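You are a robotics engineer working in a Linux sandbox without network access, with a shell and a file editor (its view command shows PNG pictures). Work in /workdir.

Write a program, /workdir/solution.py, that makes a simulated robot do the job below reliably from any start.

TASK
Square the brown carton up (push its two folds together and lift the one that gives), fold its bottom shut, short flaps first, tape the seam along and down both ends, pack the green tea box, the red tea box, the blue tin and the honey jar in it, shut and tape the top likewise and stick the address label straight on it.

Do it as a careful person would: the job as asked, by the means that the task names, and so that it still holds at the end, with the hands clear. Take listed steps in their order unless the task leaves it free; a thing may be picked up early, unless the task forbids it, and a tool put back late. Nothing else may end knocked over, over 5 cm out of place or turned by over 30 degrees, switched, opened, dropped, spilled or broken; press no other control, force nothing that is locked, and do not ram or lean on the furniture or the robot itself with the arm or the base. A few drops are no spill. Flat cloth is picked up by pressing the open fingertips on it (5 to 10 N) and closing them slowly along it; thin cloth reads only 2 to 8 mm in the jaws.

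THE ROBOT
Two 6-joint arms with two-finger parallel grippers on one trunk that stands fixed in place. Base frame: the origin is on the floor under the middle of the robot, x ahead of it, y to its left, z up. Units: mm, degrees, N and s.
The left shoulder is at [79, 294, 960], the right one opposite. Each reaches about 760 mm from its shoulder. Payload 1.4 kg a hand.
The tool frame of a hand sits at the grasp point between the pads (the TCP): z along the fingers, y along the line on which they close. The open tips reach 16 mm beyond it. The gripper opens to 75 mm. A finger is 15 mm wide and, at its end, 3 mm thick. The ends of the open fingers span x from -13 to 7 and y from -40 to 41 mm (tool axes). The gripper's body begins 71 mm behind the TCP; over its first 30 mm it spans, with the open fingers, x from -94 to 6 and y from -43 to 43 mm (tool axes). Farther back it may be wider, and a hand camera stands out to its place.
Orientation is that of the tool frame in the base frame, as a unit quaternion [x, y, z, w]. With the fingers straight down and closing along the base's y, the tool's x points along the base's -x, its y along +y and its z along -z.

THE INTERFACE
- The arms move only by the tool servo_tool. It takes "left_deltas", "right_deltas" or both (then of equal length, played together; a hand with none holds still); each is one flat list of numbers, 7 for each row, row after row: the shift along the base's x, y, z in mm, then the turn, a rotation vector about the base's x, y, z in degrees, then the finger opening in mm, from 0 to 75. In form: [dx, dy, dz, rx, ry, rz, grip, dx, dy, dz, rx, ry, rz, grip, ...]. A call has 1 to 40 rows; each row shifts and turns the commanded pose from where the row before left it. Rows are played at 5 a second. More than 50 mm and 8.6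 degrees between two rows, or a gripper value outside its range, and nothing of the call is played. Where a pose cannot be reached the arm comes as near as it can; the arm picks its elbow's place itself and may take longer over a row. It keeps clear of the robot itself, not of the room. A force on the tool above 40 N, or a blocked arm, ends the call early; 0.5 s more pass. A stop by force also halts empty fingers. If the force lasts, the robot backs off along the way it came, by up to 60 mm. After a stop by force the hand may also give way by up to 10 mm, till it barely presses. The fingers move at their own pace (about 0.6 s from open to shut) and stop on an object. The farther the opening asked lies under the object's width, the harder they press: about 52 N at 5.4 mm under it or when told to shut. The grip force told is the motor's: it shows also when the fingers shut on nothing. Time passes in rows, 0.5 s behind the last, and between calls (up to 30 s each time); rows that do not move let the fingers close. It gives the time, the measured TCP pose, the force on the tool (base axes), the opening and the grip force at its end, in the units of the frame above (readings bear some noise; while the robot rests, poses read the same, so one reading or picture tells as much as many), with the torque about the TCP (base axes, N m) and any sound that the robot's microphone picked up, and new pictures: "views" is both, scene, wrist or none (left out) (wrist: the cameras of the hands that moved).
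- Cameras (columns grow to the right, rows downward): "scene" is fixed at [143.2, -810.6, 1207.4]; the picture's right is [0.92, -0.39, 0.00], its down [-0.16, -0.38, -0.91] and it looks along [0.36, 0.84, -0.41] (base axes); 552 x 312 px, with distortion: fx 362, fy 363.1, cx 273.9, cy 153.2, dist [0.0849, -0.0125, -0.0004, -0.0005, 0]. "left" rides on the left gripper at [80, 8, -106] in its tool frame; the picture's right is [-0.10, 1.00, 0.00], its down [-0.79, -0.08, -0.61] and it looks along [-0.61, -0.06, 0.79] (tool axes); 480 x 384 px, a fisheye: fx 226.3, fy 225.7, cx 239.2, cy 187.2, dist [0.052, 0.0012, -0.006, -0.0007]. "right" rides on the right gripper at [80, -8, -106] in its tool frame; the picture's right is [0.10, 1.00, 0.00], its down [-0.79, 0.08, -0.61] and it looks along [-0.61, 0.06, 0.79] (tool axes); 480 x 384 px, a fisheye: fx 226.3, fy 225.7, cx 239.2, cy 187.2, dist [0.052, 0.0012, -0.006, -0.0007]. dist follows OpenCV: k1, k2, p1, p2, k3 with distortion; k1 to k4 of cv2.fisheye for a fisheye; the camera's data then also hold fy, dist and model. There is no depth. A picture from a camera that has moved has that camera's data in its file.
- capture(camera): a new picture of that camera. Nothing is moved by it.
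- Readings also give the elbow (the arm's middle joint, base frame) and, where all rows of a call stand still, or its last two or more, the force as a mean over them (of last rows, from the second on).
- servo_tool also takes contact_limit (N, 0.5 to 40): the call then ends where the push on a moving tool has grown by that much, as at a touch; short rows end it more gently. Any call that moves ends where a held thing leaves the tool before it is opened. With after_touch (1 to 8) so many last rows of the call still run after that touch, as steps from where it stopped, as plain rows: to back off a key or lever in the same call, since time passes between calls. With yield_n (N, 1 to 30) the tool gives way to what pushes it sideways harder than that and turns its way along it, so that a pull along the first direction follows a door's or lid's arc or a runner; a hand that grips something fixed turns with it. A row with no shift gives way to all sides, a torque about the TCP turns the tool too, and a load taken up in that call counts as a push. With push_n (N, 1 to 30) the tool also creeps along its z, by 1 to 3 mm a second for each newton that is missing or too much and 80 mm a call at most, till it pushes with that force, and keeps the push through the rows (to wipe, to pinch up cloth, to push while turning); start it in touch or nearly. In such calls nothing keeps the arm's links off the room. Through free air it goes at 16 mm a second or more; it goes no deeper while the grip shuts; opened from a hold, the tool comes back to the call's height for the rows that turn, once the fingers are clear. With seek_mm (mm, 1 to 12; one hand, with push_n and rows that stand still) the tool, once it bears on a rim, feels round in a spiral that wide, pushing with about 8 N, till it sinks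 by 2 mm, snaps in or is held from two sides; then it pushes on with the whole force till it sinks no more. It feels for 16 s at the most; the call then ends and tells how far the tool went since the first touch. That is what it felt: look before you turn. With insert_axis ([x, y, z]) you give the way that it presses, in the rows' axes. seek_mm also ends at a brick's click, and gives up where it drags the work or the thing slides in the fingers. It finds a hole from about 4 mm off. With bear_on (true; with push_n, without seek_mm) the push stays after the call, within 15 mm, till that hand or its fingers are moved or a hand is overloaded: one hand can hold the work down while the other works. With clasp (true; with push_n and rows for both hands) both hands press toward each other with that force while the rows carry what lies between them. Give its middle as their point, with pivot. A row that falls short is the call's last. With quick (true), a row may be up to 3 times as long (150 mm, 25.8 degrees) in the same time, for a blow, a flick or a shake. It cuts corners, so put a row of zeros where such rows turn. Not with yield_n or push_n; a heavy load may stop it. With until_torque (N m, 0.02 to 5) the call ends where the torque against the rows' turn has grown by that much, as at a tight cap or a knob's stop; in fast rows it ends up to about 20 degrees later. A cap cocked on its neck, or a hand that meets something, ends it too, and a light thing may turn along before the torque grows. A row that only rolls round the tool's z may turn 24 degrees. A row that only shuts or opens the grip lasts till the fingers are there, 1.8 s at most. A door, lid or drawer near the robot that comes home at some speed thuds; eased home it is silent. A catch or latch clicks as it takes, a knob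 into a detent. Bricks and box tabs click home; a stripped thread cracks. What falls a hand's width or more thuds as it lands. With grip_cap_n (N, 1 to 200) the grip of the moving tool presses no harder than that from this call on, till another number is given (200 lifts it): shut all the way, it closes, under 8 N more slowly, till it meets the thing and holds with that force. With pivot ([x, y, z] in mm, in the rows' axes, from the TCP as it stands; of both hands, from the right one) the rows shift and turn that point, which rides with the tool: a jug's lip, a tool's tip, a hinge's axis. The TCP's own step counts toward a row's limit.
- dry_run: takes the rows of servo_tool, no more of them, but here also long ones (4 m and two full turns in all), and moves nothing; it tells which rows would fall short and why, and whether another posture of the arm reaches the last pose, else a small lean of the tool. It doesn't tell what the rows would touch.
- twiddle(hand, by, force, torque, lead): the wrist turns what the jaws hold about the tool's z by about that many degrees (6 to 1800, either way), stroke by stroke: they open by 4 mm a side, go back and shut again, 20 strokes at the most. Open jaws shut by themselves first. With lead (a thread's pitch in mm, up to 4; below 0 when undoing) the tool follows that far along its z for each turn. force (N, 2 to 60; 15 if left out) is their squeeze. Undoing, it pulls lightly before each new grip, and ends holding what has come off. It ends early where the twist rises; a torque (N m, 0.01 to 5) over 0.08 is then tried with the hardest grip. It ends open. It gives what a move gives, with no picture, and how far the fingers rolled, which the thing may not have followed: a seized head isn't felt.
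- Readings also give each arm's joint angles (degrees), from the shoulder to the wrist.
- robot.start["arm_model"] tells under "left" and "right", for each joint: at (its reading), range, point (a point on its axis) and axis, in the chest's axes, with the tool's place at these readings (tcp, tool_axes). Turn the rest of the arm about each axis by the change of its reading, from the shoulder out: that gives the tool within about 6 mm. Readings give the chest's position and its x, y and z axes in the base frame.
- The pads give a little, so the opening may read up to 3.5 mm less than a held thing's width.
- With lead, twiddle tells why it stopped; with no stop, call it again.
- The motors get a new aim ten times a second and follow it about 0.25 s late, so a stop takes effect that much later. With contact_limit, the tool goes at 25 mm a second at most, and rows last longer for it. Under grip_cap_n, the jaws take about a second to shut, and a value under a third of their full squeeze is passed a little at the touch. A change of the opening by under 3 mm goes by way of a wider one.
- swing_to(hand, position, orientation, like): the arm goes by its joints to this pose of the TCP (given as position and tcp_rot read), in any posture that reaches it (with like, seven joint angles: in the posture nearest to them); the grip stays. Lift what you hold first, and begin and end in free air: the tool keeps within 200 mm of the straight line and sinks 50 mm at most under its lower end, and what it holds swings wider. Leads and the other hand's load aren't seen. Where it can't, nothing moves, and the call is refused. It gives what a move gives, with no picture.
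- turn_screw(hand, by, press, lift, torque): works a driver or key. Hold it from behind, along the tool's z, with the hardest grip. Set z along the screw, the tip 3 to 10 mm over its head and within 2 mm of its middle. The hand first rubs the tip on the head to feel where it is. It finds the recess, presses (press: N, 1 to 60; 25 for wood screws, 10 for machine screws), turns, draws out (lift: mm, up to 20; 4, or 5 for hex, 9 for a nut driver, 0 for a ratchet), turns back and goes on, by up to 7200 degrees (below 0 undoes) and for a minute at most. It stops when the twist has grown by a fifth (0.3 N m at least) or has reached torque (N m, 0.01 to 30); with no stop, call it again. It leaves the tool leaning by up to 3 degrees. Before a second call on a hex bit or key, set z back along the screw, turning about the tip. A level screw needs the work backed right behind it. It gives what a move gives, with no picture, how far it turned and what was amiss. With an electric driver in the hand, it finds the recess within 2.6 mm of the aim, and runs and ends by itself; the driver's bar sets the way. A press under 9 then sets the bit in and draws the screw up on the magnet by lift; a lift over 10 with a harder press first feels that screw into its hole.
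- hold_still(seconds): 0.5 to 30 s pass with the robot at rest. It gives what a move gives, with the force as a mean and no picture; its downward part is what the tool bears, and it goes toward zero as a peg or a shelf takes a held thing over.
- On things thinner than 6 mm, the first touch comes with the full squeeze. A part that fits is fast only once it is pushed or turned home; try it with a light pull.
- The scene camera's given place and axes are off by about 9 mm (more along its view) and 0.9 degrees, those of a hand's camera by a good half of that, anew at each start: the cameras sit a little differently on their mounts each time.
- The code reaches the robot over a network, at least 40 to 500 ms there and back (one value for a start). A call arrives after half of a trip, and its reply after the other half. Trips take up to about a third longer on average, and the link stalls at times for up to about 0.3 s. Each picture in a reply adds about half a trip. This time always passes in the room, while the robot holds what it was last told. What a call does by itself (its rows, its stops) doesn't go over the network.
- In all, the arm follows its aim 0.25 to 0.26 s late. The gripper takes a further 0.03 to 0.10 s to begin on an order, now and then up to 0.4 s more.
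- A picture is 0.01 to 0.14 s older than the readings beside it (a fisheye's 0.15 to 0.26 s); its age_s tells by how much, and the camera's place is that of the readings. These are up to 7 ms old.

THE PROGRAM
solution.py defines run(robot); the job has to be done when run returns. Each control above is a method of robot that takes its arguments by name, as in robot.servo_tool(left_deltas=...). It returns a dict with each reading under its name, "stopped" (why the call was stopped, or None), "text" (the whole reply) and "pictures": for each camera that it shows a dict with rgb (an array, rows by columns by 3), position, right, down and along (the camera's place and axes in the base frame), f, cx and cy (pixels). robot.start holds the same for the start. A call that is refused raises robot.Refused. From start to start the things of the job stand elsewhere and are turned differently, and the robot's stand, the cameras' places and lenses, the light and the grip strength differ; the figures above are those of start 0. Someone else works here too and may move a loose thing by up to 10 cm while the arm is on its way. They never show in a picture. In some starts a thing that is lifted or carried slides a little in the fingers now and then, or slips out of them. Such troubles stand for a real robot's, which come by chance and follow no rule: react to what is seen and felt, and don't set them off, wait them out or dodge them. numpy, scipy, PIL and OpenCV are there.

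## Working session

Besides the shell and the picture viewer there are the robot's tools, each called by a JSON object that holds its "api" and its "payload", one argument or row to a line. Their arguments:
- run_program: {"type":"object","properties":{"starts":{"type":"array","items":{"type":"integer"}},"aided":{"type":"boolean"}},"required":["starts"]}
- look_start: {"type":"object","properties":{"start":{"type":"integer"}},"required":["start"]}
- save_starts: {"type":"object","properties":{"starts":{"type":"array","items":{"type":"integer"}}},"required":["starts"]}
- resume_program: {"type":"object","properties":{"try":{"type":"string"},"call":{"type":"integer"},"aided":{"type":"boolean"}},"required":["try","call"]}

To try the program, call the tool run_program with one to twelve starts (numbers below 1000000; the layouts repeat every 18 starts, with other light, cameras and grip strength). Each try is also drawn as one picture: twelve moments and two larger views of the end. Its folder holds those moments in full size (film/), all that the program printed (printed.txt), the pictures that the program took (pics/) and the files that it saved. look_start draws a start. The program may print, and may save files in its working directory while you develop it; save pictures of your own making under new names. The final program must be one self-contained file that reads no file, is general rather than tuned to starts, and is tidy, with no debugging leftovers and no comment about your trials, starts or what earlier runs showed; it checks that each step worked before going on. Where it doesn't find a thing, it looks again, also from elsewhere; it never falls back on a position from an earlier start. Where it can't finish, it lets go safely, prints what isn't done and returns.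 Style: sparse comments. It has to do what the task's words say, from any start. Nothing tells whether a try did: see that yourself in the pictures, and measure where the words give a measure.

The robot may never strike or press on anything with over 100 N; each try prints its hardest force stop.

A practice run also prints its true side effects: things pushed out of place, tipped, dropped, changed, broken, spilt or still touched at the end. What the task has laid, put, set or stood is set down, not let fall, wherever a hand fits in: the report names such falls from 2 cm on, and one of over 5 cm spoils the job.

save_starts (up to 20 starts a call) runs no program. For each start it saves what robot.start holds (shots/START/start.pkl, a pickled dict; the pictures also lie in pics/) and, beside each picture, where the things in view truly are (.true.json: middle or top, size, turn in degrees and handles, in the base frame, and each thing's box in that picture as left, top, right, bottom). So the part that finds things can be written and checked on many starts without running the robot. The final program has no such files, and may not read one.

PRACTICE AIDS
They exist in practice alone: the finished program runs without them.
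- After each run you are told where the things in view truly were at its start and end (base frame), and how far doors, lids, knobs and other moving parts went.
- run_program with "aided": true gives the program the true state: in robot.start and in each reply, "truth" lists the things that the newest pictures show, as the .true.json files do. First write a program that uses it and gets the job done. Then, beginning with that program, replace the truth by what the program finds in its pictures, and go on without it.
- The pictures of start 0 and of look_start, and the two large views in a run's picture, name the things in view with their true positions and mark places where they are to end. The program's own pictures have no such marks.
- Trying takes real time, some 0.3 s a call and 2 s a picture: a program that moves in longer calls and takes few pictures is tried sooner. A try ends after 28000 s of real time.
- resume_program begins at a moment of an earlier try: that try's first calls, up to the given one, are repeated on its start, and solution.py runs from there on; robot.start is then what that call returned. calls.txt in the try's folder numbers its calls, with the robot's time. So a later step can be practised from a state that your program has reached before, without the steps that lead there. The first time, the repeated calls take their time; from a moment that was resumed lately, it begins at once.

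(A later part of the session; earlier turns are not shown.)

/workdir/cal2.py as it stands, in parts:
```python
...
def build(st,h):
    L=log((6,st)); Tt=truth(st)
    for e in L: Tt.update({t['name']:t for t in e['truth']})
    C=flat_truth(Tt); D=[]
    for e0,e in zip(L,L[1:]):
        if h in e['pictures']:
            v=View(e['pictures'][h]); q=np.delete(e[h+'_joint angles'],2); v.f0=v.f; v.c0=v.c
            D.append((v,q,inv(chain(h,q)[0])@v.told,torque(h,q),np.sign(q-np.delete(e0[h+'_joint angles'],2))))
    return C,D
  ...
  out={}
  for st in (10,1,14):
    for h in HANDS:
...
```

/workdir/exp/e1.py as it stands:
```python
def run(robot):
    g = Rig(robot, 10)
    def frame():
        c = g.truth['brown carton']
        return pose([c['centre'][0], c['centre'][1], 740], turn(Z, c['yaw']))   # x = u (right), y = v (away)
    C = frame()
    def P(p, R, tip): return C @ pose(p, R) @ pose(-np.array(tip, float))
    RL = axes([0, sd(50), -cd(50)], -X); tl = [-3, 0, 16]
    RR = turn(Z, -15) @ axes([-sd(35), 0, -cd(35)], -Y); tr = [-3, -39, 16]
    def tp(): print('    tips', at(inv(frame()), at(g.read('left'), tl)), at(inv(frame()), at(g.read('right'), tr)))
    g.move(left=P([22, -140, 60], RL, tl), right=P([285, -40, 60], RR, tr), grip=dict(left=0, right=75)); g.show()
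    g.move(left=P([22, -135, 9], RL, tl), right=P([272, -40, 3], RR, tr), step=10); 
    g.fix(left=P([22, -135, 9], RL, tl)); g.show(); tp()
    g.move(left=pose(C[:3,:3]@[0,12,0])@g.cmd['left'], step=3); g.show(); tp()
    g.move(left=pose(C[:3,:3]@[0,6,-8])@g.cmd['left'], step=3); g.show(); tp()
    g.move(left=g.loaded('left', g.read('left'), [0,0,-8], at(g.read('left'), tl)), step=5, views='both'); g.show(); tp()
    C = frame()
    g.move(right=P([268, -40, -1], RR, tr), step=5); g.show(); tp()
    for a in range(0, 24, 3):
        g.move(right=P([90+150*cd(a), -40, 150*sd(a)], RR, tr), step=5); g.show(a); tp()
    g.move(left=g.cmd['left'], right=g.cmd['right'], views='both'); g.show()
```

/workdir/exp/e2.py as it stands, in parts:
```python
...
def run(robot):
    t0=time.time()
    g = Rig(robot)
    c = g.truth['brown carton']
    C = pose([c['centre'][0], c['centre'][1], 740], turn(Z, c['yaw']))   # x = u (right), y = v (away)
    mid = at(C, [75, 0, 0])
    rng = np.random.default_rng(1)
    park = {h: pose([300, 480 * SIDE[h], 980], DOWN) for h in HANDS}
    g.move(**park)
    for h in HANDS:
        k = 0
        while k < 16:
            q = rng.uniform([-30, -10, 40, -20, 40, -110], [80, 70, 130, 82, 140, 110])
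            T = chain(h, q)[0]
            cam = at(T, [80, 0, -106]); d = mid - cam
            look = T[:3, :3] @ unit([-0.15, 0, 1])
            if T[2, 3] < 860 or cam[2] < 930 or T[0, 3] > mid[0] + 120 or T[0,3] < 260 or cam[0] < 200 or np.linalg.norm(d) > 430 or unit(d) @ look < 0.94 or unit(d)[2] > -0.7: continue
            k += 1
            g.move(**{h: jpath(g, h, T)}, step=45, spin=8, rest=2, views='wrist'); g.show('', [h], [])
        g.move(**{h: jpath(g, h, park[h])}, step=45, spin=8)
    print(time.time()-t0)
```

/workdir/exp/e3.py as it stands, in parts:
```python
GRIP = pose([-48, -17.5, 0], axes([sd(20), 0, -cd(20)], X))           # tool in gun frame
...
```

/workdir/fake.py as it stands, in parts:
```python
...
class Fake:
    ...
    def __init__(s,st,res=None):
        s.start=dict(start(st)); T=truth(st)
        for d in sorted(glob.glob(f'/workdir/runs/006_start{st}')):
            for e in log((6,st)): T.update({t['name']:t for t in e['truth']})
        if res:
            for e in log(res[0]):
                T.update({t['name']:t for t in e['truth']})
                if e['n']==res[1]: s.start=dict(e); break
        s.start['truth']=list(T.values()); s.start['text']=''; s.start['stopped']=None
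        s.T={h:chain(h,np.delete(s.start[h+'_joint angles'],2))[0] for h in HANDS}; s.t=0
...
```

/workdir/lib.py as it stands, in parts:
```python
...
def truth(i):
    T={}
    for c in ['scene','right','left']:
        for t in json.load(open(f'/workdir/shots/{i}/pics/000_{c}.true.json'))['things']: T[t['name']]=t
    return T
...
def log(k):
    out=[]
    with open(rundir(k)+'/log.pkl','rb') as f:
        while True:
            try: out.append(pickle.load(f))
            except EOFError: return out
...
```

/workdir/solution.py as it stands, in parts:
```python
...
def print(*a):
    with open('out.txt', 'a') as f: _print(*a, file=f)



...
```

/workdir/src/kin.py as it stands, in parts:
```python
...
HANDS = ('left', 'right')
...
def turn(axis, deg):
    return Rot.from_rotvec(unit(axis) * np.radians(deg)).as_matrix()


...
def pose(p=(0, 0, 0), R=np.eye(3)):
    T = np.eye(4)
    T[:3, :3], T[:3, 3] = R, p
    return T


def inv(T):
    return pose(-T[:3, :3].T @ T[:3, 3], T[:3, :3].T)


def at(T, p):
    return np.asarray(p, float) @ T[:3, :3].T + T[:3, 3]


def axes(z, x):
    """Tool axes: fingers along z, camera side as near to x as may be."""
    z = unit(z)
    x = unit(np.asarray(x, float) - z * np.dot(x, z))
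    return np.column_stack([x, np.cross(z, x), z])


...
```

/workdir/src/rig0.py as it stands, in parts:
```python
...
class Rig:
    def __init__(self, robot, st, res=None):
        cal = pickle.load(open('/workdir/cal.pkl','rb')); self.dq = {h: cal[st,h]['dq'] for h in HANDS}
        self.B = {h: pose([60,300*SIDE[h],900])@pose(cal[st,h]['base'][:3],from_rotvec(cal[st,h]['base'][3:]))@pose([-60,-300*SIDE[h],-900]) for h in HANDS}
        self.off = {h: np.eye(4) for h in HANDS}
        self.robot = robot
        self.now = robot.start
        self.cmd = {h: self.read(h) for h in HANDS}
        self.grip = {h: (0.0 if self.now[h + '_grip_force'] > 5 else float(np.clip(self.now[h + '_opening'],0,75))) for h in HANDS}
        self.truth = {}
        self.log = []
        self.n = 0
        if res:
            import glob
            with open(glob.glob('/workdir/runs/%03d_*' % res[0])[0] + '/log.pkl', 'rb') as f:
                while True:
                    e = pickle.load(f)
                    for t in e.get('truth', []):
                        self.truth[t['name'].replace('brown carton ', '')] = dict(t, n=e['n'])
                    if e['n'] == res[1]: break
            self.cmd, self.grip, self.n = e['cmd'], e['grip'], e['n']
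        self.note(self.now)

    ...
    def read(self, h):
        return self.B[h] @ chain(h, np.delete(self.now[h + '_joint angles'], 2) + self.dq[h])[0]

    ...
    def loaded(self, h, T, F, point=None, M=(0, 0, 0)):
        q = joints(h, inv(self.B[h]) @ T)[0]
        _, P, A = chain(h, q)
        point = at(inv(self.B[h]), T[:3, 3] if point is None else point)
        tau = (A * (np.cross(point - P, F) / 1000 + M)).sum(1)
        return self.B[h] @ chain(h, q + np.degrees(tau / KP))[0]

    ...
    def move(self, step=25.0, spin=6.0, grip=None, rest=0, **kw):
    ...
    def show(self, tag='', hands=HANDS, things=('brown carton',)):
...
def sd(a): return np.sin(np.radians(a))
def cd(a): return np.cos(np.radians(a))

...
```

View /workdir/v/a.png

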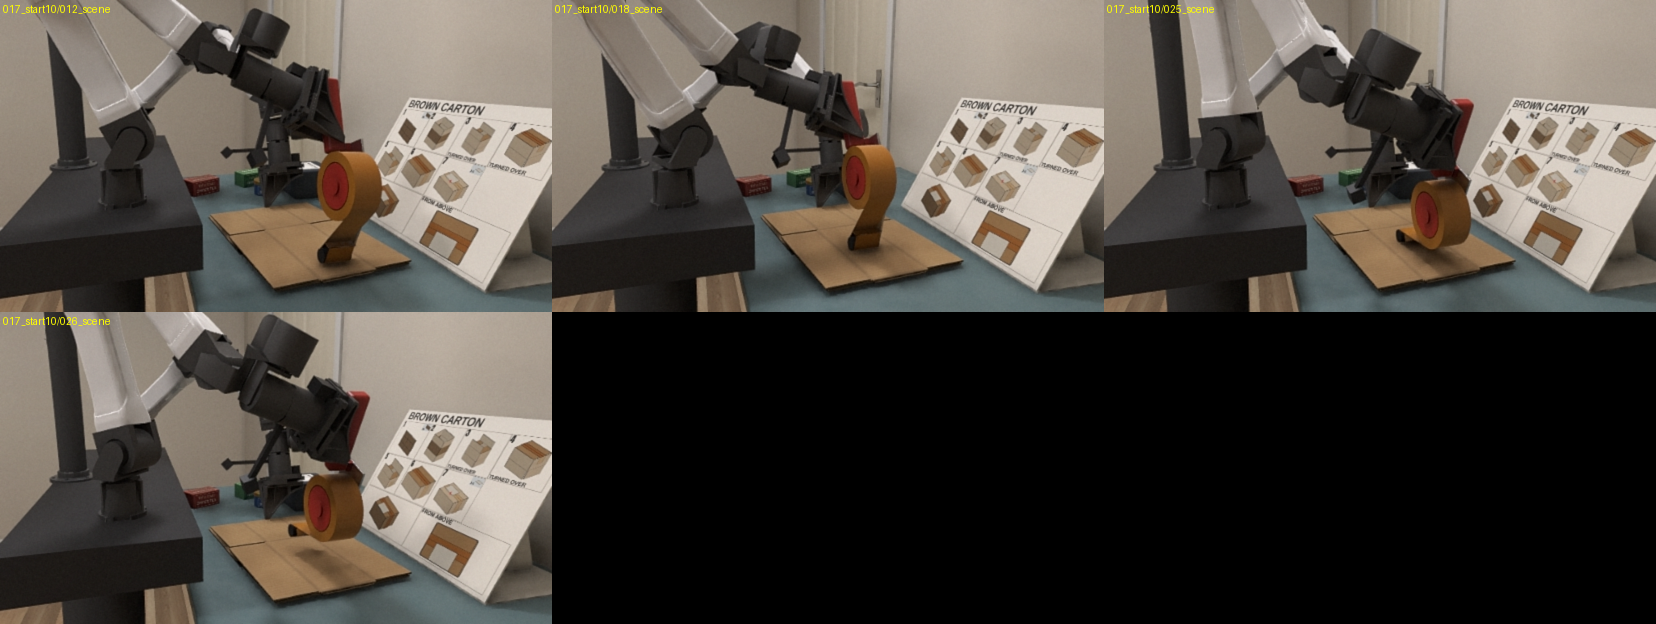

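```bash
cd /workdir
python -c "
from lib import *
for r in (8,9,10,11):
  print(r,[(e['n'],[t['now'] for t in e['truth'] if t['name'].endswith('wall')],round(e['right_wrist_force'][1])) for e in log(r) if any(t['now'] not in (2,178) for t in e['truth'] if t['name'].endswith('wall'))])
"; tail -32 runs/010_start1/solution.py; cut -c1-180 runs/010_start1/out.txt | grep -v reach| head -24
```

```text
8 [(12, [2.1, 177.9, 2.1], -16), (13, [2.1, 177.9, 2.1], -1), (14, [2.2, 177.8, 2.2], -1), (15, [2.2, 177.8, 2.2], -1), (16, [2.3, 177.7, 2.3], -1), (17, [2.3, 177.7, 2.3], -1), (18, [2.4, 177.6, 2.4], 0)]
9 []
10 []
11 [(14, [2.7, 177.3, 2.7], -1), (15, [2.1, 177.9, 2.1], -1), (16, [2.1, 177.9, 2.1], -2), (17, [2.1, 177.9, 2.1], 0), (18, [2.1, 177.9, 2.1], 0), (19, [2.1, 177.9, 2.1], -1)]
def sd(a): return np.sin(np.radians(a))
def cd(a): return np.cos(np.radians(a))

def run(robot):
    g = Rig(robot, 1)
    def frame():
        c = g.truth['brown carton']
        return pose([c['centre'][0], c['centre'][1], 740], turn(Z, c['yaw']))   # x = u (right), y = v (away)
    C = frame()
    u, v = C[:3, 0], C[:3, 1]
    def L(pu, pw, tilt, out=0, pv=0): return pose(at(C, [pu, pv, pw]), turn(v, -tilt) @ turn(u, out) @ axes(-Z, -v))
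    tip = pose([3, 0, -16]); tipR = pose([3, 39, -16]); tipL = pose([3, -39, -16])
    g.move(left=L(-125, 60, 25)@tip, right=L(285, 50, -35, 20)@tip, grip={'left': 0, 'right': 0}, views='both')
    for z in (3, 5):
        C = frame()
        g.move(left=L(-120, -3, 25)@tip, right=L(272, z, -35, 20)@tip, step=15); g.show()
        g.fix(right=L(270, z, -35, 20)@tip); g.show()
        def both(F, a=2, lift=0, views='none', rest=0):
            A, B = L(-113, 0, 25), L(262, z+lift, -35, 20)
            d = unit(B[:3,3]-A[:3,3])
            g.move(left=g.loaded('left', A@tip, u*F*0.6-Z*12, A[:3,3]), right=g.loaded('right', B@tip, -d*F, B[:3,3]), step=8, views=views, rest=rest); g.show((z,F,lift))
            print('      tip', at(inv(C), at(g.read('right'), [-3,0,16])), at(inv(C), at(g.read('left'), [-3,0,16])))
        both(3); both(12); both(20); both(20, lift=10, rest=15)
        if g.truth['left wall']['now'] > 8: return
        both(3)
    g.move(left=L(-125, 80, 25)@tip, right=L(285, 50, -35, 20)@tipR, grip=75, views='both'); g.show()
    C = frame()
    Rw = axes(v*sd(45) - Z*cd(45), u)
    W = lambda pv, pw: pose(at(C, [22, pv, pw]), Rw) @ pose([3, -39*np.sign(-Rw[2,1]), -16])
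    g.move(left=W(-126, 40)); g.move(left=W(-126, 16)); g.fix(3, left=W(-126, 16)); g.show()
    g.move(left=pose([0,0,-18])@g.cmd['left'], step=5); g.show('down');  print(at(inv(C), at(g.read('left'), [-3,39*np.sign(-Rw[2,1]),16])))
    g.move(left=pose(v*40)@g.cmd['left'], step=5, views='both'); g.show('in'); print(at(inv(C), at(g.read('left'), [-3,39*np.sign(-Rw[2,1]),16])))
#2 t5 | l [445 -83 750] e[-3 5 -2] F[ 2 -1 -2] o0 | r [ 407 -497 757] e[-0 -3 3] F[0 0 1] o0 | ton [440, -215, 742] y-95.0 t0 lw2
#4 t7 | l [448 -86 754] e[0 3 2] F[ 3 -2 1] o0 | r [ 408 -491 755] e[ 0 -4 3] F[ 1 -1 1] o0 | ton [440, -215, 742] y-95.0 t0 lw2
#5 t9 (3, 3, 0) | l [445 -84 752] e[ 23 -15 54] F[ 2 3 12] o0 | r [ 404 -470 755] e[-1 -4 -2] F[-2 3 2] o0 | ton [442, -204, 742] y-96.0 t0 lw2
      tip [248.6  -5.8   3.9] [-124.8   -3.1   -3. ]
#6 t12 (3, 12, 0) | l [444 -85 750] e[24 14 41] F[-0 8 13] o0 | r [ 403 -463 758] e[ 9 -44 -12] F[ 0 -10 -1] o0 | ton [442, -198, 742] y-96.0 t0 lw2
      tip [241.3  -7.    7. ] [-122.9   -4.7   -4.3]
#7 t13 (3, 20, 0) | l [444 -87 753] e[29 39 32] F[ 4 10 12] o0 | r [ 403 -461 758] e[ 17 -79 -28] F[ -2 -15 -0] o0 | ton [442, -198, 742] y-96.0 t0 lw2
      tip [238.9  -8.1   7. ] [-121.1   -4.6   -1.8]
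#8 t17 (3, 20, 10) | l [444 -87 753] e[29 39 32] F[ 4 11 12] o0 | r [ 402 -460 764] e[ 16 -77 -31] F[ -2 -17 -1] o0 | ton [442, -198, 744] y-96.0 t1 lw2
      tip [238.2  -8.5  12.9] [-121.    -4.3   -1.7]
#9 t20 (3, 3, 0) | l [447 -85 753] e[ 25 -16 55] F[ 2 1 12] o0 | r [ 404 -468 758] e[-1 -2 1] F[ 1 -1 0] o0 | ton [442, -199, 742] y-96.0 t0 lw2
      tip [246.8  -5.5   6.5] [-123.8   -0.9   -1.7]
#10 t22 | l [450 -79 754] e[-2 -6 2] F[ 3 -3 -1] o0 | r [ 405 -475 755] e[ 0 2 -2] F[ 1 -0 -0] o0 | ton [442, -199, 742] y-96.0 t0 lw2
#12 t24 | l [450 -79 753] e[-2 -6 1] F[ 0 -0 -0] o0 | r [ 404 -475 756] e[-1 1 -1] F[-0 -0 0] o0 | ton [442, -199, 742] y-96.0 t0 lw2
#13 t26 (5, 3, 0) | l [448 -79 751] e[ 16 -21 52] F[ 1 -0 12] o0 | r [ 402 -460 757] e[ 0 -10 -3] F[ 1 -4 -1] o0 | ton [444, -194, 742] y-96.0 t0 lw2
      tip [255.3  -4.1   5.4] [-113.3   -4.    -4. ]
#14 t28 (5, 12, 0) | l [447 -82 761] e[18 7 51] F[-0 6 14] o0 | r [ 402 -457 758] e[ 11 -53 -14] F[ -0 -11 0] o0 | ton [444, -194, 742] y-96.0 t0 lw2
      tip [252.3  -4.7   6.3] [-110.5   -4.3    6.9]
#15 t30 (5, 20, 0) | l [439 -77 745] e[14 38 24] F[5 9 9] o0 | r [ 402 -455 757] e[ 19 -87 -31] F[ -3 -14 0] o0 | ton [444, -194, 742] y-96.0 t0 lw2
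      tip [250.1  -5.6   5.8] [-114.   -13.7   -9.3]
#16 t34 (5, 20, 10) | l [443 -81 752] e[19 34 30] F[ 1 12 11] o0 | r [ 402 -455 764] e[ 19 -86 -32] F[ -1 -18 -1] o0 | ton [444, -194, 744] y-96.0 t1 lw2
      tip [249.9  -5.2  13. ] [-110.1   -8.5   -2.8]
#17 t37 (5, 3, 0) | l [448 -79 750] e[ 16 -21 51] F[-1 2 11] o0 | r [ 403 -460 759] e[ 1 -10 -0] F[-0 -2 0] o0 | ton [444, -194, 743] y-96.0 t0 lw2
      tip [255.2  -3.4   7.8] [-113.3   -4.    -4.3]
```

```bash
cd /workdir && python - <<'EOF'
s=open('src/rig0.py').read()
s=s.replace("def __init__(self, robot, st, res=None):\n        cal = pickle.load(open('/workdir/cal.pkl','rb'));","def __init__(self, robot, st=None, res=None):\n        cal = pickle.load(open('/workdir/cal.pkl','rb')); cal.update({(None,h): dict(dq=np.zeros(6), base=np.zeros(6)) for h in HANDS});")
open('src/rig0.py','w').write(s)
EOF
sed -i 's/while k < 16/while k < 10/' exp/e2.py; sed -i 's/for st in (10,1,14)/for st in (10,1,14,5,0)/; s/L=log((6,st))/L=log((6 if st in (10,1,14) else 18,st))/' cal2.py; ./mk exp/e2.py; cat cal1.py
```

```text
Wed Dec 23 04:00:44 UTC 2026
from lib import *
from scipy.optimize import least_squares
import sys
def outline(d):
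    # d: long v, short v, left wall u, left flap u, right wall u, right flap u, slot l, slot r
    lv,sv,lw,lf,rw,rf,sl,sr=d
    zt=lambda u: np.interp(u,[-110,40],[7.2,12.4])
    segs=[]
    for s in (1,-1):
        segs+=[((50,s*lv),(250,s*lv),(0,s),14),((lf,s*56),(lf,s*116),(-1,0),5),((rf,s*58),(rf,s*120),(1,0),5)]
        segs+=[((sl,s*60),(sl,s*112),(1,0),4),((sr,s*60),(sr,s*112),(-1,0),4)]
    segs+=[((lw,-40),(lw,40),(-1,0),6),((rw,-42),(rw,42),(1,0),6)]
    P=[];N=[];K=[]
    for k,(a,b,n,m) in enumerate(segs):
        p=np.linspace(a,b,m); P.append(np.c_[p,zt(p[:,0])]); N+=[(*n,0)]*m; K+=[m==4]*m
    return np.vstack(P),np.array(N,float),np.array(K)
def measure(v,P,N,slot,reach):
    p=v.project(P); t=v.project(P+np.cross(Z,N))-p; n=np.c_[-t[:,1],t[:,0]]; n/=np.linalg.norm(n,axis=1,keepdims=True)
    n*=np.sign(((v.project(P+N)-p)*n).sum(1))[:,None]
    s=np.arange(-reach-9,reach+9.01,0.5)
    m=(p[:,None]+n[:,None]*s[None,:,None]).astype(np.float32)
    im=cv2.GaussianBlur(v.rgb.astype(np.float32),(0,0),0.7)
    c=cv2.remap(im,m[...,0],m[...,1],cv2.INTER_LINEAR)
    f=c[...,0]-c[...,2]; tan=(f/(c.sum(-1)+20)>0.13)&(c[...,0]>70); teal=(c[...,1]>c[...,0]*1.1)&(c[...,1]>35)
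    g=np.roll(f,2,1)-np.roll(f,-2,1)
    ok=np.roll(tan,5,1)&np.roll(tan,10,1)&(np.roll(teal,-6,1)|np.roll(teal,-17,1)|slot[:,None])&(np.abs(s)<=reach)
    k=np.argmax(g*ok,1); i=np.arange(len(p)); good=ok[i,k]&(g[i,k]>12)
    a,b,c_=g[i,k-1],g[i,k],g[i,np.minimum(k+1,len(s)-1)]
    off=s[k]+0.5*np.clip(0.5*(a-c_)/(a-2*b+c_-1e-6),-1,1)
    if reach>8: good&=~slot
    return p+n*off[:,None],n,good
def torque(h,q):
    T,p,a=chain(h,q)
    ms=[(1.5,(p[1]+p[2])/2,1),(1.0,(p[2]+p[3])/2,2),(0.5,p[3],3),(0.4,p[4],4),(0.7,at(T,[-44,0,-100]),5)]
    return np.array([sum(np.cross(c-p[j],[0,0,-9.81*m])@a[j] for m,c,k in ms if k>=j) for j in range(6)])/1000
def mount(h):
    p=start(0); v=View(p['pictures'][h]); return inv(pose(p[h+'_position'],Rot.from_quat(p[h+'_tcp_rot']).as_matrix()))@v.told
if __name__=='__main__':
  d0=np.array([127,122,-110,-107,260,257,37,43.])
  for st in (10,1,14):
    L=log((6,st)); Tt=truth(st)
    for e in L: Tt.update({t['name']:t for t in e['truth']})
    C=flat_truth(Tt)
    for h in HANDS:
        D=[]
        for e in L[1:]:
            if h in e['pictures']:
                v=View(e['pictures'][h]); M=pose(e[h+'_position'],Rot.from_quat(e[h+'_tcp_rot']).as_matrix()); q=np.delete(e[h+'_joint angles'],2)
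                D.append((v,q,inv(chain(h,q)[0])@v.told,torque(h,q)))
        def cam(x,dd):
            v,q,mt,tq=dd
            return chain(h,q+x[:6]+x[12:18]*tq)[0]@mt@pose(x[6:9],from_rotvec(x[9:12]))
        x=np.zeros(26); sig=np.r_[[2]*6,[4]*3,[.5]*3,[.3]*6,[3]*8]
        for reach in (25,20,10,5,4,3):
            P,N,K=outline(d0+x[18:]); ms=[]
            for dd in D:
                dd[0].T=cam(x,dd); ms.append(measure(dd[0],at(C,P),N@C[:3,:3].T,K,reach))
            def res(x):
                P=at(C,outline(d0+x[18:])[0])
                return np.concatenate([((dd[0].project(P,cam(x,dd))-m)*n).sum(1)[g] for dd,(m,n,g) in zip(D,ms)]+[x/sig])
            x=least_squares(res,x,loss='soft_l1',f_scale=max(1,reach/5),max_nfev=8).x
        r=res(x)[:-26]
        np.set_printoptions(precision=2)
        print(st,h,'n',len(r),'rms',r.std().round(2),'med',np.median(abs(r)).round(2),'dq',x[:6],'mount',x[6:12],'sag',x[12:18],'\n    dims',d0+x[18:], 'mount',D[0][2][:3,3])
        P=at(C,outline(d0+x[18:])[0])
        print('    per view',np.array([((dd[0].project(P,cam(x,dd))-m)*n).sum(1)[g].std() for dd,(m,n,g) in zip(D,ms)]))
        print('    tcp err',np.array([chain(h,dd[1]+x[:6]+x[12:18]*dd[3])[0][:3,3]-chain(h,dd[1])[0][:3,3] for dd in D[:4]]).round().tolist())
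```

{"api": "run_program", "payload": {
  "starts": [5,0],
  "aided": true
}}

```text
start 5: the program ran to its end; ended at 108 s after 23 calls; force stops 0; side effects: none; picture: runs/018_start5/film.png
truly, at the start (base frame, mm): brown carton middle [439.0, -55.0, 742.0], turned -90.0 degrees; green tea box middle [348.0, 119.0, 760.0], turned 2.0 degrees; brown carton inside top [394.0, -55.0, 818.0], turned -90.0 degrees; red tea box middle [351.0, 217.0, 760.0], turned -63.0 degrees; blue tin middle [503.0, 328.0, 760.0], turned 79.0 degrees; honey jar middle [433.0, 265.0, 760.0], turned -179.0 degrees; address label middle [584.0, 210.0, 815.0], turned -90.0 degrees; brown carton left bottom flap middle [354.0, -20.0, 748.0], turned to 0.0 degrees (shut 90.0, open 0.0); brown carton front bottom flap middle [350.0, -55.0, 742.0], turned to 0.0 degrees (shut 90.0, open 0.0); brown carton back bottom flap middle [350.0, -205.0, 751.0], turned to 0.0 degrees (shut 90.0, open 0.0); brown carton left wall middle [439.0, -20.0, 748.0], turned to 2.0 degrees (shut 90.0, open 0.0); brown carton right bottom flap middle [354.0, -240.0, 744.0], turned to -0.0 degrees (shut 90.0, open 0.0); brown carton back wall middle [439.0, -205.0, 751.0], turned to 178.0 degrees (shut 90.0, open 0.0); brown carton left top flap middle [524.0, -20.0, 748.0], turned to 0.0 degrees (shut 90.0, open 0.0); brown carton right wall middle [439.0, -240.0, 744.0], turned to 2.0 degrees (shut 90.0, open 0.0); brown carton front top flap middle [528.0, -55.0, 742.0], turned to 0.0 degrees (shut 90.0, open 0.0)
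truly, at the end (base frame, mm): green tea box middle [348.0, 119.0, 760.0], turned 2.0 degrees; brown carton inside top [394.0, -55.0, 818.0], turned -90.0 degrees; red tea box middle [351.0, 217.0, 760.0], turned -63.0 degrees; blue tin middle [503.0, 328.0, 760.0], turned 79.0 degrees; honey jar middle [433.0, 265.0, 760.0], turned -179.0 degrees; address label middle [584.0, 210.0, 815.0], turned -90.0 degrees; red tape gun middle [468.0, -466.0, 769.0], turned 10.0 degrees; brown carton right bottom flap middle [354.0, -240.0, 744.0], turned to -0.0 degrees (shut 90.0, open 0.0); brown carton back bottom flap middle [350.0, -205.0, 751.0], turned to 0.0 degrees (shut 90.0, open 0.0); brown carton right wall middle [439.0, -240.0, 744.0], turned to 2.0 degrees (shut 90.0, open 0.0); brown carton back wall middle [439.0, -205.0, 751.0], turned to 178.0 degrees (shut 90.0, open 0.0); brown carton right top flap middle [524.0, -240.0, 744.0], turned to -0.0 degrees (shut 90.0, open 0.0); brown carton back top flap middle [528.0, -205.0, 751.0], turned to 0.0 degrees (shut 90.0, open 0.0); label feeder middle [610.0, 210.0, 777.0], turned -90.0 degrees
truly, parts that move: brown carton left bottom flap turns from 90 (shut) to 0 (open) degrees: 0 at the start, 0 to 0 on the way, 0 at the end; brown carton front bottom flap turns from 90 (shut) to 0 (open) degrees: 0 at the start, 0 to 0 on the way, 0 at the end; brown carton back bottom flap turns from 90 (shut) to 0 (open) degrees: 0 at the start, 0 to 0 on the way, 0 at the end; brown carton left wall turns from 90 (shut) to 0 (open) degrees: 2 at the start, 2 to 2 on the way, 2 at the end; brown carton right bottom flap turns from 90 (shut) to 0 (open) degrees: -0 at the start, -0 to -0 on the way, -0 at the end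; brown carton back wall turns from 90 (shut) to 0 (open) degrees: 178 at the start, 178 to 178 on the way, 178 at the end; brown carton left top flap turns from 90 (shut) to 0 (open) degrees: 0 at the start, 0 to 0 on the way, 0 at the end; brown carton right wall turns from 90 (shut) to 0 (open) degrees: 2 at the start, 2 to 2 on the way, 2 at the end

start 0: the program ran to its end; ended at 96 s after 23 calls; force stops 0; side effects: none; picture: runs/018_start0/film.png
truly, at the start (base frame, mm): brown carton middle [430.0, -130.0, 742.0], turned -79.0 degrees; green tea box middle [384.0, 87.0, 760.0], turned -159.0 degrees; brown carton inside top [386.0, -139.0, 818.0], turned -79.0 degrees; red tea box middle [380.0, 195.0, 760.0], turned -153.0 degrees; blue tin middle [530.0, 77.0, 760.0], turned -5.0 degrees; honey jar middle [532.0, 250.0, 760.0], turned 75.0 degrees; address label middle [664.0, 185.0, 815.0], turned -104.0 degrees; brown carton left bottom flap middle [340.0, -112.0, 748.0], turned to 0.0 degrees (shut 90.0, open 0.0); brown carton front bottom flap middle [342.0, -147.0, 742.0], turned to 0.0 degrees (shut 90.0, open 0.0); brown carton left wall middle [423.0, -96.0, 748.0], turned to 2.0 degrees (shut 90.0, open 0.0); brown carton back bottom flap middle [371.0, -294.0, 751.0], turned to 0.0 degrees (shut 90.0, open 0.0); brown carton left top flap middle [506.0, -80.0, 748.0], turned to 0.0 degrees (shut 90.0, open 0.0); label feeder middle [689.0, 179.0, 777.0], turned -104.0 degrees; brown carton right bottom flap middle [381.0, -328.0, 744.0], turned to -0.0 degrees (shut 90.0, open 0.0); brown carton back wall middle [458.0, -277.0, 751.0], turned to 178.0 degrees (shut 90.0, open 0.0); brown carton front top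 flap middle [517.0, -113.0, 742.0], turned to 0.0 degrees (shut 90.0, open 0.0)
truly, at the end (base frame, mm): green tea box middle [384.0, 87.0, 760.0], turned -159.0 degrees; brown carton inside top [386.0, -139.0, 818.0], turned -79.0 degrees; red tea box middle [380.0, 195.0, 760.0], turned -153.0 degrees; blue tin middle [530.0, 77.0, 760.0], turned -5.0 degrees; honey jar middle [532.0, 250.0, 760.0], turned 75.0 degrees; address label middle [664.0, 185.0, 815.0], turned -104.0 degrees; brown carton right bottom flap middle [381.0, -328.0, 744.0], turned to -0.0 degrees (shut 90.0, open 0.0); brown carton back bottom flap middle [371.0, -294.0, 751.0], turned to 0.0 degrees (shut 90.0, open 0.0); red tape gun middle [519.0, -450.0, 769.0], turned 27.0 degrees; brown carton right wall middle [465.0, -312.0, 744.0], turned to 2.0 degrees (shut 90.0, open 0.0); brown carton back wall middle [458.0, -277.0, 751.0], turned to 178.0 degrees (shut 90.0, open 0.0); brown carton back top flap middle [545.0, -261.0, 751.0], turned to 0.0 degrees (shut 90.0, open 0.0); brown carton front bottom flap middle [342.0, -147.0, 742.0], turned to 0.0 degrees (shut 90.0, open 0.0); brown carton left bottom flap middle [340.0, -112.0, 748.0], turned to 0.0 degrees (shut 90.0, open 0.0)
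truly, parts that move: brown carton left bottom flap turns from 90 (shut) to 0 (open) degrees: 0 at the start, 0 to 0 on the way, 0 at the end; brown carton front bottom flap turns from 90 (shut) to 0 (open) degrees: 0 at the start, 0 to 0 on the way, 0 at the end; brown carton left wall turns from 90 (shut) to 0 (open) degrees: 2 at the start, 2 to 2 on the way, 2 at the end; brown carton back bottom flap turns from 90 (shut) to 0 (open) degrees: 0 at the start, 0 to 0 on the way, 0 at the end; brown carton left top flap turns from 90 (shut) to 0 (open) degrees: 0 at the start, 0 to 0 on the way, 0 at the end; brown carton right bottom flap turns from 90 (shut) to 0 (open) degrees: -0 at the start, -0 to -0 on the way, -0 at the end; brown carton back wall turns from 90 (shut) to 0 (open) degrees: 178 at the start, 178 to 178 on the way, 178 at the end; brown carton front top flap turns from 90 (shut) to 0 (open) degrees: 0 at the start, 0 to 0 on the way, 0 at the end
```

```bash
cd /workdir && python cal2.py
```

```text
10 left 0.25 start err [ 2.71  5.19 -2.27] dq[ 0.2  1.1 -0.2  2.7  1.2 -2. ] mount[ 1.   3.2 -4.4 -0.1 -0.3 -0.1] base[11.6 -3.8 -3.1 -0.1 -0.8 -0. ]
10 right 0.26 start err [-1.45  2.   -1.36] dq[ 0.   0.6 -0.5 -0.3  0.   0.9] mount[ 1.7 -1.7  1.6 -0.2  0.3  0.4] base[-2.6 -0.8 -2.7  0.1 -0.6  0. ]
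1 left 0.34 start err [-0.25 -7.87 -1.1 ] dq[-0.3  1.9 -1.1 -3.   0.1 -1.3] mount[-0.5  1.9  2.  -0.2 -0.7 -0.2] base[-15.9  -2.2   1.7  -0.4  -0.7   0.1]
1 right 0.25 start err [-0.34  0.58 -0.79] dq[ 0.2  0.5  0.1 -1.1  0.4 -4.9] mount[ 1.4 -4.  -5.7 -0.2  0.1 -0.1] base[-3.7  3.2 -0.7  0.2 -0.7  0. ]
14 left 0.3 start err [1.6  6.33 0.06] dq[-0.2  1.5 -0.2  3.2 -0.1 -1.4] mount[ 5.3  0.3 -2.4  0.1 -0.4 -0.3] base[14.   0.2 -0.4 -0.2 -0.8  0.1]
14 right 0.19 start err [ 1.07 -4.93 -1.57] dq[ 0.2  1.  -0.2  2.1  0.1  0.8] mount[-5.5  1.8 -4.8  0.2  0.2  0.5] base[ 9.1 -2.3 -1.7 -0.1 -0.6  0. ]
5 left 0.63 start err [-10.62   9.25   2.46] dq[-0.8 -0.1 -1.9  8.9 -1.3  1.4] mount[-1.1  3.4  5.2 -0.   0.2  0.3] base[ 17.8   1.3 -14.7  -0.4  -0.2   0.2]
5 right 0.65 start err [ 0.68 -1.31 -0.96] dq[ 0.1  0.2  0.7 -0.7  0.8  2.7] mount[ 1.3 -1.6 -0.4 -0.1 -0.4 -0.2] base[-0.1 -2.1  1.4  0.1 -0.5  0. ]
0 left 0.2 start err [ 0.   -1.29 -4.65] dq[ 0.2  0.7  1.  -0.6  0.7  0.9] mount[-0.8  4.1 -6.1 -0.3  0.   0. ] base[ 2.6 -2.1 -1.8 -0.1 -0.9 -0. ]
0 right 0.22 start err [ 0.29 -5.37 -2.38] dq[-0.3 -0.   0.2  2.3 -0.7  1.9] mount[-0.3 -3.1 -0.1  0.4 -0.4 -0.1] base[ 9.5 -0.8 -6.5  0.1 -0.7 -0.1]
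```

```bash
cd /workdir && sed -i 's/runs\/006_start{st}/runs\/0[01][68]_start{st}/; s/log((6,st))/log((6 if st in (10,1,14) else 18,st))/' fake.py && sed -i 's/Rig(robot, 10)/Rig(robot, 0)/; s/RL = axes(\[0, sd(50), -cd(50)\], -X)/RL = axes([0.35, sd(40), -cd(40)], -X)/' exp/e1.py && ./mk exp/e1.py && python fake.py 0
```

```text
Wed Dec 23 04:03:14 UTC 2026
```

{"api": "run_program", "payload": {
  "starts": [0],
  "aided": true
}}

```text
start 0: the program ran to its end; ended at 26 s after 17 calls; force stops 0; side effects: parcel front bottom is still touched; picture: runs/019_start0/film.png
truly, at the start (base frame, mm): brown carton middle [430.0, -130.0, 742.0], turned -79.0 degrees; green tea box middle [384.0, 87.0, 760.0], turned -159.0 degrees; brown carton inside top [386.0, -139.0, 818.0], turned -79.0 degrees; red tea box middle [380.0, 195.0, 760.0], turned -153.0 degrees; blue tin middle [530.0, 77.0, 760.0], turned -5.0 degrees; honey jar middle [532.0, 250.0, 760.0], turned 75.0 degrees; address label middle [664.0, 185.0, 815.0], turned -104.0 degrees; brown carton left bottom flap middle [340.0, -112.0, 748.0], turned to 0.0 degrees (shut 90.0, open 0.0); brown carton front bottom flap middle [342.0, -147.0, 742.0], turned to 0.0 degrees (shut 90.0, open 0.0); brown carton left wall middle [423.0, -96.0, 748.0], turned to 2.0 degrees (shut 90.0, open 0.0); brown carton back bottom flap middle [371.0, -294.0, 751.0], turned to 0.0 degrees (shut 90.0, open 0.0); brown carton left top flap middle [506.0, -80.0, 748.0], turned to 0.0 degrees (shut 90.0, open 0.0); label feeder middle [689.0, 179.0, 777.0], turned -104.0 degrees; brown carton right bottom flap middle [381.0, -328.0, 744.0], turned to -0.0 degrees (shut 90.0, open 0.0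); brown carton back wall middle [458.0, -277.0, 751.0], turned to 178.0 degrees (shut 90.0, open 0.0); brown carton front top flap middle [517.0, -113.0, 742.0], turned to 0.0 degrees (shut 90.0, open 0.0)
truly, at the end (base frame, mm): brown carton middle [432.0, -120.0, 742.0], turned -77.0 degrees; green tea box middle [384.0, 87.0, 760.0], turned -159.0 degrees; brown carton inside top [388.0, -130.0, 819.0], turned -77.0 degrees; red tea box middle [380.0, 195.0, 760.0], turned -153.0 degrees; blue tin middle [530.0, 77.0, 760.0], turned -5.0 degrees; honey jar middle [532.0, 250.0, 760.0], turned 75.0 degrees; address label middle [664.0, 185.0, 815.0], turned -104.0 degrees; brown carton front bottom flap middle [345.0, -140.0, 742.0], turned to -0.0 degrees (shut 90.0, open 0.0); brown carton left bottom flap middle [341.0, -105.0, 748.0], turned to 0.1 degrees (shut 90.0, open 0.0); brown carton right bottom flap middle [391.0, -320.0, 744.0], turned to -0.0 degrees (shut 90.0, open 0.0); brown carton right wall middle [473.0, -301.0, 744.0], turned to 2.0 degrees (shut 90.0, open 0.0); brown carton back bottom flap middle [379.0, -286.0, 751.0], turned to 0.0 degrees (shut 90.0, open 0.0); brown carton back wall middle [465.0, -266.0, 751.0], turned to 178.0 degrees (shut 90.0, open 0.0); brown carton left wall middle [424.0, -86.0, 748.0], turned to 2.0 degrees (shut 90.0, open 0.0); red tape gun middle [523.0, -436.0, 769.0], turned 20.0 degrees; brown carton back top flap middle [552.0, -246.0, 751.0], turned to 0.0 degrees (shut 90.0, open 0.0)
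truly, parts that move: brown carton left bottom flap turns from 90 (shut) to 0 (open) degrees: 0 at the start, 0 to 0.1 on the way, 0.1 at the end; brown carton front bottom flap turns from 90 (shut) to 0 (open) degrees: 0 at the start, 0 to 0 on the way, -0 at the end; brown carton left wall turns from 90 (shut) to 0 (open) degrees: 2 at the start, 2 to 2 on the way, 2 at the end; brown carton back bottom flap turns from 90 (shut) to 0 (open) degrees: 0 at the start, 0 to 0 on the way, 0 at the end; brown carton left top flap turns from 90 (shut) to 0 (open) degrees: 0 at the start, 0 to 0 on the way, 0 at the end; brown carton right bottom flap turns from 90 (shut) to 0 (open) degrees: -0 at the start, -0 to -0 on the way, -0 at the end; brown carton back wall turns from 90 (shut) to 0 (open) degrees: 178 at the start, 178 to 178 on the way, 178 at the end; brown carton front top flap turns from 90 (shut) to 0 (open) degrees: 0 at the start, 0 to 0 on the way, 0 at the end
```

```bash
cd /workdir && ./last; ./pv 3 1 '0[1-9]*'
```

```text
runs/019_start0 04:04:38
#1 t4 | l [ 287 -170 811] e[0 2 1] F[0 2 0] o0 | r [ 443 -395 836] e[-1 -1 1] F[-5 4 1] o75 | ton [430, -130, 742] y-79.0 t0 lw2
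#4 t8 | l [ 292 -170 758] e[-2 -1 1] F[-1 -1 0] o0 | r [ 442 -385 787] e[ 1 -4 9] F[ 1 -2 4] o75 | ton [430, -130, 742] y-79.0 t0 lw2
    tips [  21.4 -133.7    6.9] [276.2 -39.5  12.2]
#5 t9 | l [ 303 -168 759] e[-3 -1 2] F[-0 -1 0] o0 | r [ 443 -385 787] e[ 1 -4 9] F[ 0 -1 5] o75 | ton [431, -130, 742] y-80.0 t0 lw2
    tips [  23.3 -123.1    8.5] [276.9 -35.3  12.1]
#6 t11 | l [ 307 -167 756] e[-5 -0 7] F[-3 1 2] o0 | r [ 443 -385 787] e[ 1 -4 9] F[-0 -1 4] o75 | ton [434, -129, 742] y-80.0 t0 lw2
    tips [  22.9 -121.9    4.7] [277.4 -38.4  12.1]
   #7 ["left hand out of reach, approached as far as the arm can: row 10 (row 10: the arm would meet the robot's body; short by 4.0 mm and 1.0 degrees)"]
#7 t14 | l [ 305 -167 754] e[0 0 0] F[0 0 7] o0 | r [ 442 -385 787] e[ 1 -4 9] F[-0 -2 5] o75 | ton [434, -129, 742] y-80.0 t0 lw2
    tips [  23.5 -124.1    2.8] [277.  -38.9  11.8]
#8 t15 | l [ 305 -167 754] e[0 0 0] F[-1 0 6] o0 | r [ 445 -384 786] e[ 5 -8 12] F[ 1 -2 7] o74 | ton [434, -129, 742] y-80.0 t0 lw2
    tips [  23.5 -124.1    2.8] [276.9 -36.2  11. ]
#9 t17 0 | l [ 305 -165 753] e[-0 2 -1] F[-3 2 8] o0 | r [ 448 -367 782] e[ 12 -18 6] F[ 4 -5 3] o75 | ton [432, -123, 742] y-78.0 t0 lw2
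    tips [  23.3 -123.8    1.9] [266.5 -38.    7.3]
#10 t18 3 | l [ 305 -166 753] e[-0 1 -0] F[-0 1 7] o0 | r [ 443 -362 784] e[ 8 -12 0] F[ 1 -2 0] o75 | ton [432, -122, 742] y-78.0 t0 lw2
    tips [  24.8 -124.2    2.5] [260.7 -41.7   9.1]
#11 t19 6 | l [ 305 -165 754] e[-0 2 -0] F[-1 1 7] o0 | r [ 438 -360 785] e[ 3 -11 -6] F[ 3 -3 -1] o75 | ton [432, -120, 742] y-77.0 t0 lw2
    tips [  24.1 -124.8    2.6] [258.9 -51.7  10.1]
#12 t20 9 | l [ 305 -165 754] e[-0 2 -0] F[-1 0 7] o0 | r [ 435 -350 794] e[-0 -3 -5] F[ 2 -1 -2] o75 | ton [432, -120, 742] y-77.0 t0 lw2
    tips [  24.1 -124.8    2.6] [248.1 -53.3  19.1]
#13 t21 12 | l [ 305 -165 754] e[-0 2 -0] F[-0 1 7] o0 | r [ 433 -349 802] e[-1 -3 -4] F[ 3 -2 -1] o75 | ton [432, -120, 742] y-77.0 t0 lw2
    tips [  24.1 -124.8    2.6] [246.4 -54.6  27.1]
#14 t22 15 | l [ 305 -165 754] e[-0 2 -0] F[-0 1 7] o0 | r [ 433 -347 810] e[-1 -2 -5] F[-0 -0 -1] o75 | ton [432, -120, 742] y-77.0 t0 lw2
    tips [  24.1 -124.8    2.6] [244.  -54.   34.4]
#15 t23 18 | l [ 305 -165 754] e[-0 2 -0] F[-1 1 7] o0 | r [ 433 -345 818] e[-1 -3 -4] F[-3 2 0] o75 | ton [432, -120, 742] y-77.0 t0 lw2
    tips [  24.1 -124.8    2.6] [242.  -54.2  42.5]
#16 t24 21 | l [ 305 -165 754] e[-0 2 -0] F[-1 1 7] o0 | r [ 433 -342 826] e[-1 -2 -4] F[ 2 -0 -0] o75 | ton [432, -120, 742] y-77.0 t0 lw2
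    tips [  24.1 -124.8    2.6] [239.2 -53.6  50.3]
#17 t25 | l [ 305 -165 754] e[-0 2 -0] F[-2 1 7] o0 | r [ 433 -342 826] e[-1 -2 -4] F[ 1 -1 0] o75 | ton [432, -120, 742] y-77.0 t0 lw2
```

View /workdir/v/a.png

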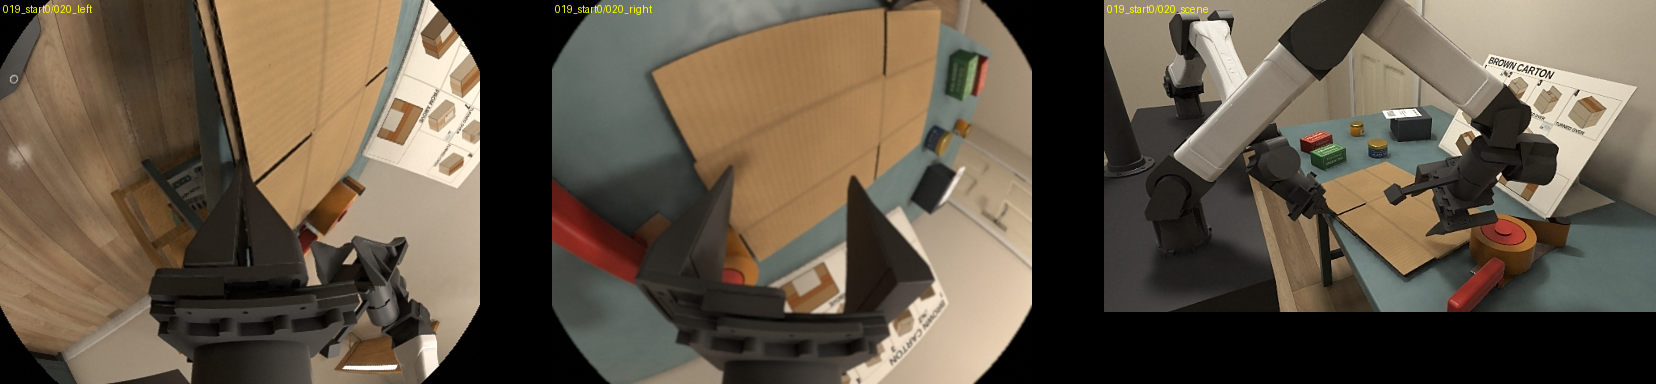

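```bash
cd /workdir && cat > exp/e1.py <<'EOF'

def run(robot):
    g = Rig(robot, 0, (19, 17))
    def frame():
        c = g.truth['brown carton']
        return pose([c['centre'][0], c['centre'][1], 740], turn(Z, c['yaw']))   # x = u (right), y = v (away)
    C = frame()
    def P(p, R, tip): return C @ pose(p, R) @ pose(-np.array(tip, float))
    tl = [-3, 0, 16]
    RR = axes([-sd(28), 0, -cd(28)], -Y); tr = [-3, -39, 16]
    def tp(): print('    tips', at(inv(frame()), at(g.read('left'), tl)), at(inv(frame()), at(g.read('right'), tr)))
    g.move(right=P([270, -100, 40], RR, tr)); g.move(right=P([270, -100, -3], RR, tr), step=8); g.show(); tp()
    for a in range(0, 24, 3):
        T = P([110+150*cd(a), -100, 150*sd(a)-2], RR, tr)
        g.move(right=g.loaded('right', T, C[:3,:3]@[-5,0,0], at(T,tr)), step=5); g.show(a); tp()
    g.move(left=g.cmd['left'], right=g.cmd['right'], views='both'); g.show()
EOF
./mk exp/e1.py; python fake.py 0 19 17
```

```text
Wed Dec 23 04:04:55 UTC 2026
```

{"api": "resume_program", "payload": {
  "try": "runs/019_start0",
  "call": 17,
  "aided": true
}}

```text
start 0: the program ran to its end; ended at 41 s after 11 calls; force stops 0; side effects: parcel right bottom is still touched; parcel front bottom is still touched; picture: runs/020_start0/film.png
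truly, at the start (base frame, mm): brown carton middle [430.0, -130.0, 742.0], turned -79.0 degrees; green tea box middle [384.0, 87.0, 760.0], turned -159.0 degrees; brown carton inside top [386.0, -139.0, 818.0], turned -79.0 degrees; red tea box middle [380.0, 195.0, 760.0], turned -153.0 degrees; blue tin middle [530.0, 77.0, 760.0], turned -5.0 degrees; honey jar middle [532.0, 250.0, 760.0], turned 75.0 degrees; address label middle [664.0, 185.0, 815.0], turned -104.0 degrees; brown carton left bottom flap middle [340.0, -112.0, 748.0], turned to 0.0 degrees (shut 90.0, open 0.0); brown carton front bottom flap middle [342.0, -147.0, 742.0], turned to 0.0 degrees (shut 90.0, open 0.0); brown carton left wall middle [423.0, -96.0, 748.0], turned to 2.0 degrees (shut 90.0, open 0.0); brown carton back bottom flap middle [371.0, -294.0, 751.0], turned to 0.0 degrees (shut 90.0, open 0.0); brown carton left top flap middle [506.0, -80.0, 748.0], turned to 0.0 degrees (shut 90.0, open 0.0); label feeder middle [689.0, 179.0, 777.0], turned -104.0 degrees; brown carton right bottom flap middle [381.0, -328.0, 744.0], turned to -0.0 degrees (shut 90.0, open 0.0); brown carton back wall middle [458.0, -277.0, 751.0], turned to 178.0 degrees (shut 90.0, open 0.0); brown carton front top flap middle [517.0, -113.0, 742.0], turned to 0.0 degrees (shut 90.0, open 0.0)
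truly, at the end (base frame, mm): green tea box middle [384.0, 87.0, 760.0], turned -159.0 degrees; brown carton inside top [388.0, -128.0, 819.0], turned -77.0 degrees; red tea box middle [380.0, 195.0, 760.0], turned -153.0 degrees; blue tin middle [530.0, 77.0, 760.0], turned -5.0 degrees; honey jar middle [532.0, 250.0, 760.0], turned 75.0 degrees; address label middle [664.0, 185.0, 815.0], turned -104.0 degrees; brown carton front bottom flap middle [345.0, -138.0, 742.0], turned to -0.6 degrees (shut 90.0, open 0.0); brown carton right bottom flap middle [390.0, -313.0, 768.0], turned to 1.6 degrees (shut 90.0, open 0.0); brown carton left bottom flap middle [340.0, -98.0, 770.0], turned to 0.1 degrees (shut 90.0, open 0.0); brown carton back bottom flap middle [377.0, -276.0, 796.0], turned to -0.4 degrees (shut 90.0, open 0.0); brown carton right wall middle [473.0, -295.0, 767.0], turned to 19.0 degrees (shut 90.0, open 0.0); brown carton back wall middle [464.0, -256.0, 795.0], turned to 161.0 degrees (shut 90.0, open 0.0); brown carton left wall middle [423.0, -79.0, 770.0], turned to 19.0 degrees (shut 90.0, open 0.0); red tape gun middle [523.0, -436.0, 769.0], turned 20.0 degrees; brown carton right top flap middle [556.0, -275.0, 767.0], turned to -0.0 degrees (shut 90.0, open 0.0); brown carton back top flap middle [550.0, -235.0, 795.0], turned to 0.0 degrees (shut 90.0, open 0.0)
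truly, parts that move: brown carton left bottom flap turns from 90 (shut) to 0 (open) degrees: 0 at the start, 0 to 0.1 on the way, 0.1 at the end; brown carton front bottom flap turns from 90 (shut) to 0 (open) degrees: 0 at the start, -0.6 to 0 on the way, -0.6 at the end; brown carton left wall turns from 90 (shut) to 0 (open) degrees: 2 at the start, 2 to 19 on the way, 19 at the end; brown carton back bottom flap turns from 90 (shut) to 0 (open) degrees: 0 at the start, -0.4 to 0 on the way, -0.4 at the end; brown carton left top flap turns from 90 (shut) to 0 (open) degrees: 0 at the start, 0 to 0 on the way, 0 at the end; brown carton right bottom flap turns from 90 (shut) to 0 (open) degrees: -0 at the start, -0 to 1.6 on the way, 1.6 at the end; brown carton back wall turns from 90 (shut) to 0 (open) degrees: 178 at the start, 161 to 178 on the way, 161 at the end; brown carton front top flap turns from 90 (shut) to 0 (open) degrees: 0 at the start, 0 to 0 on the way, 0 at the end
```

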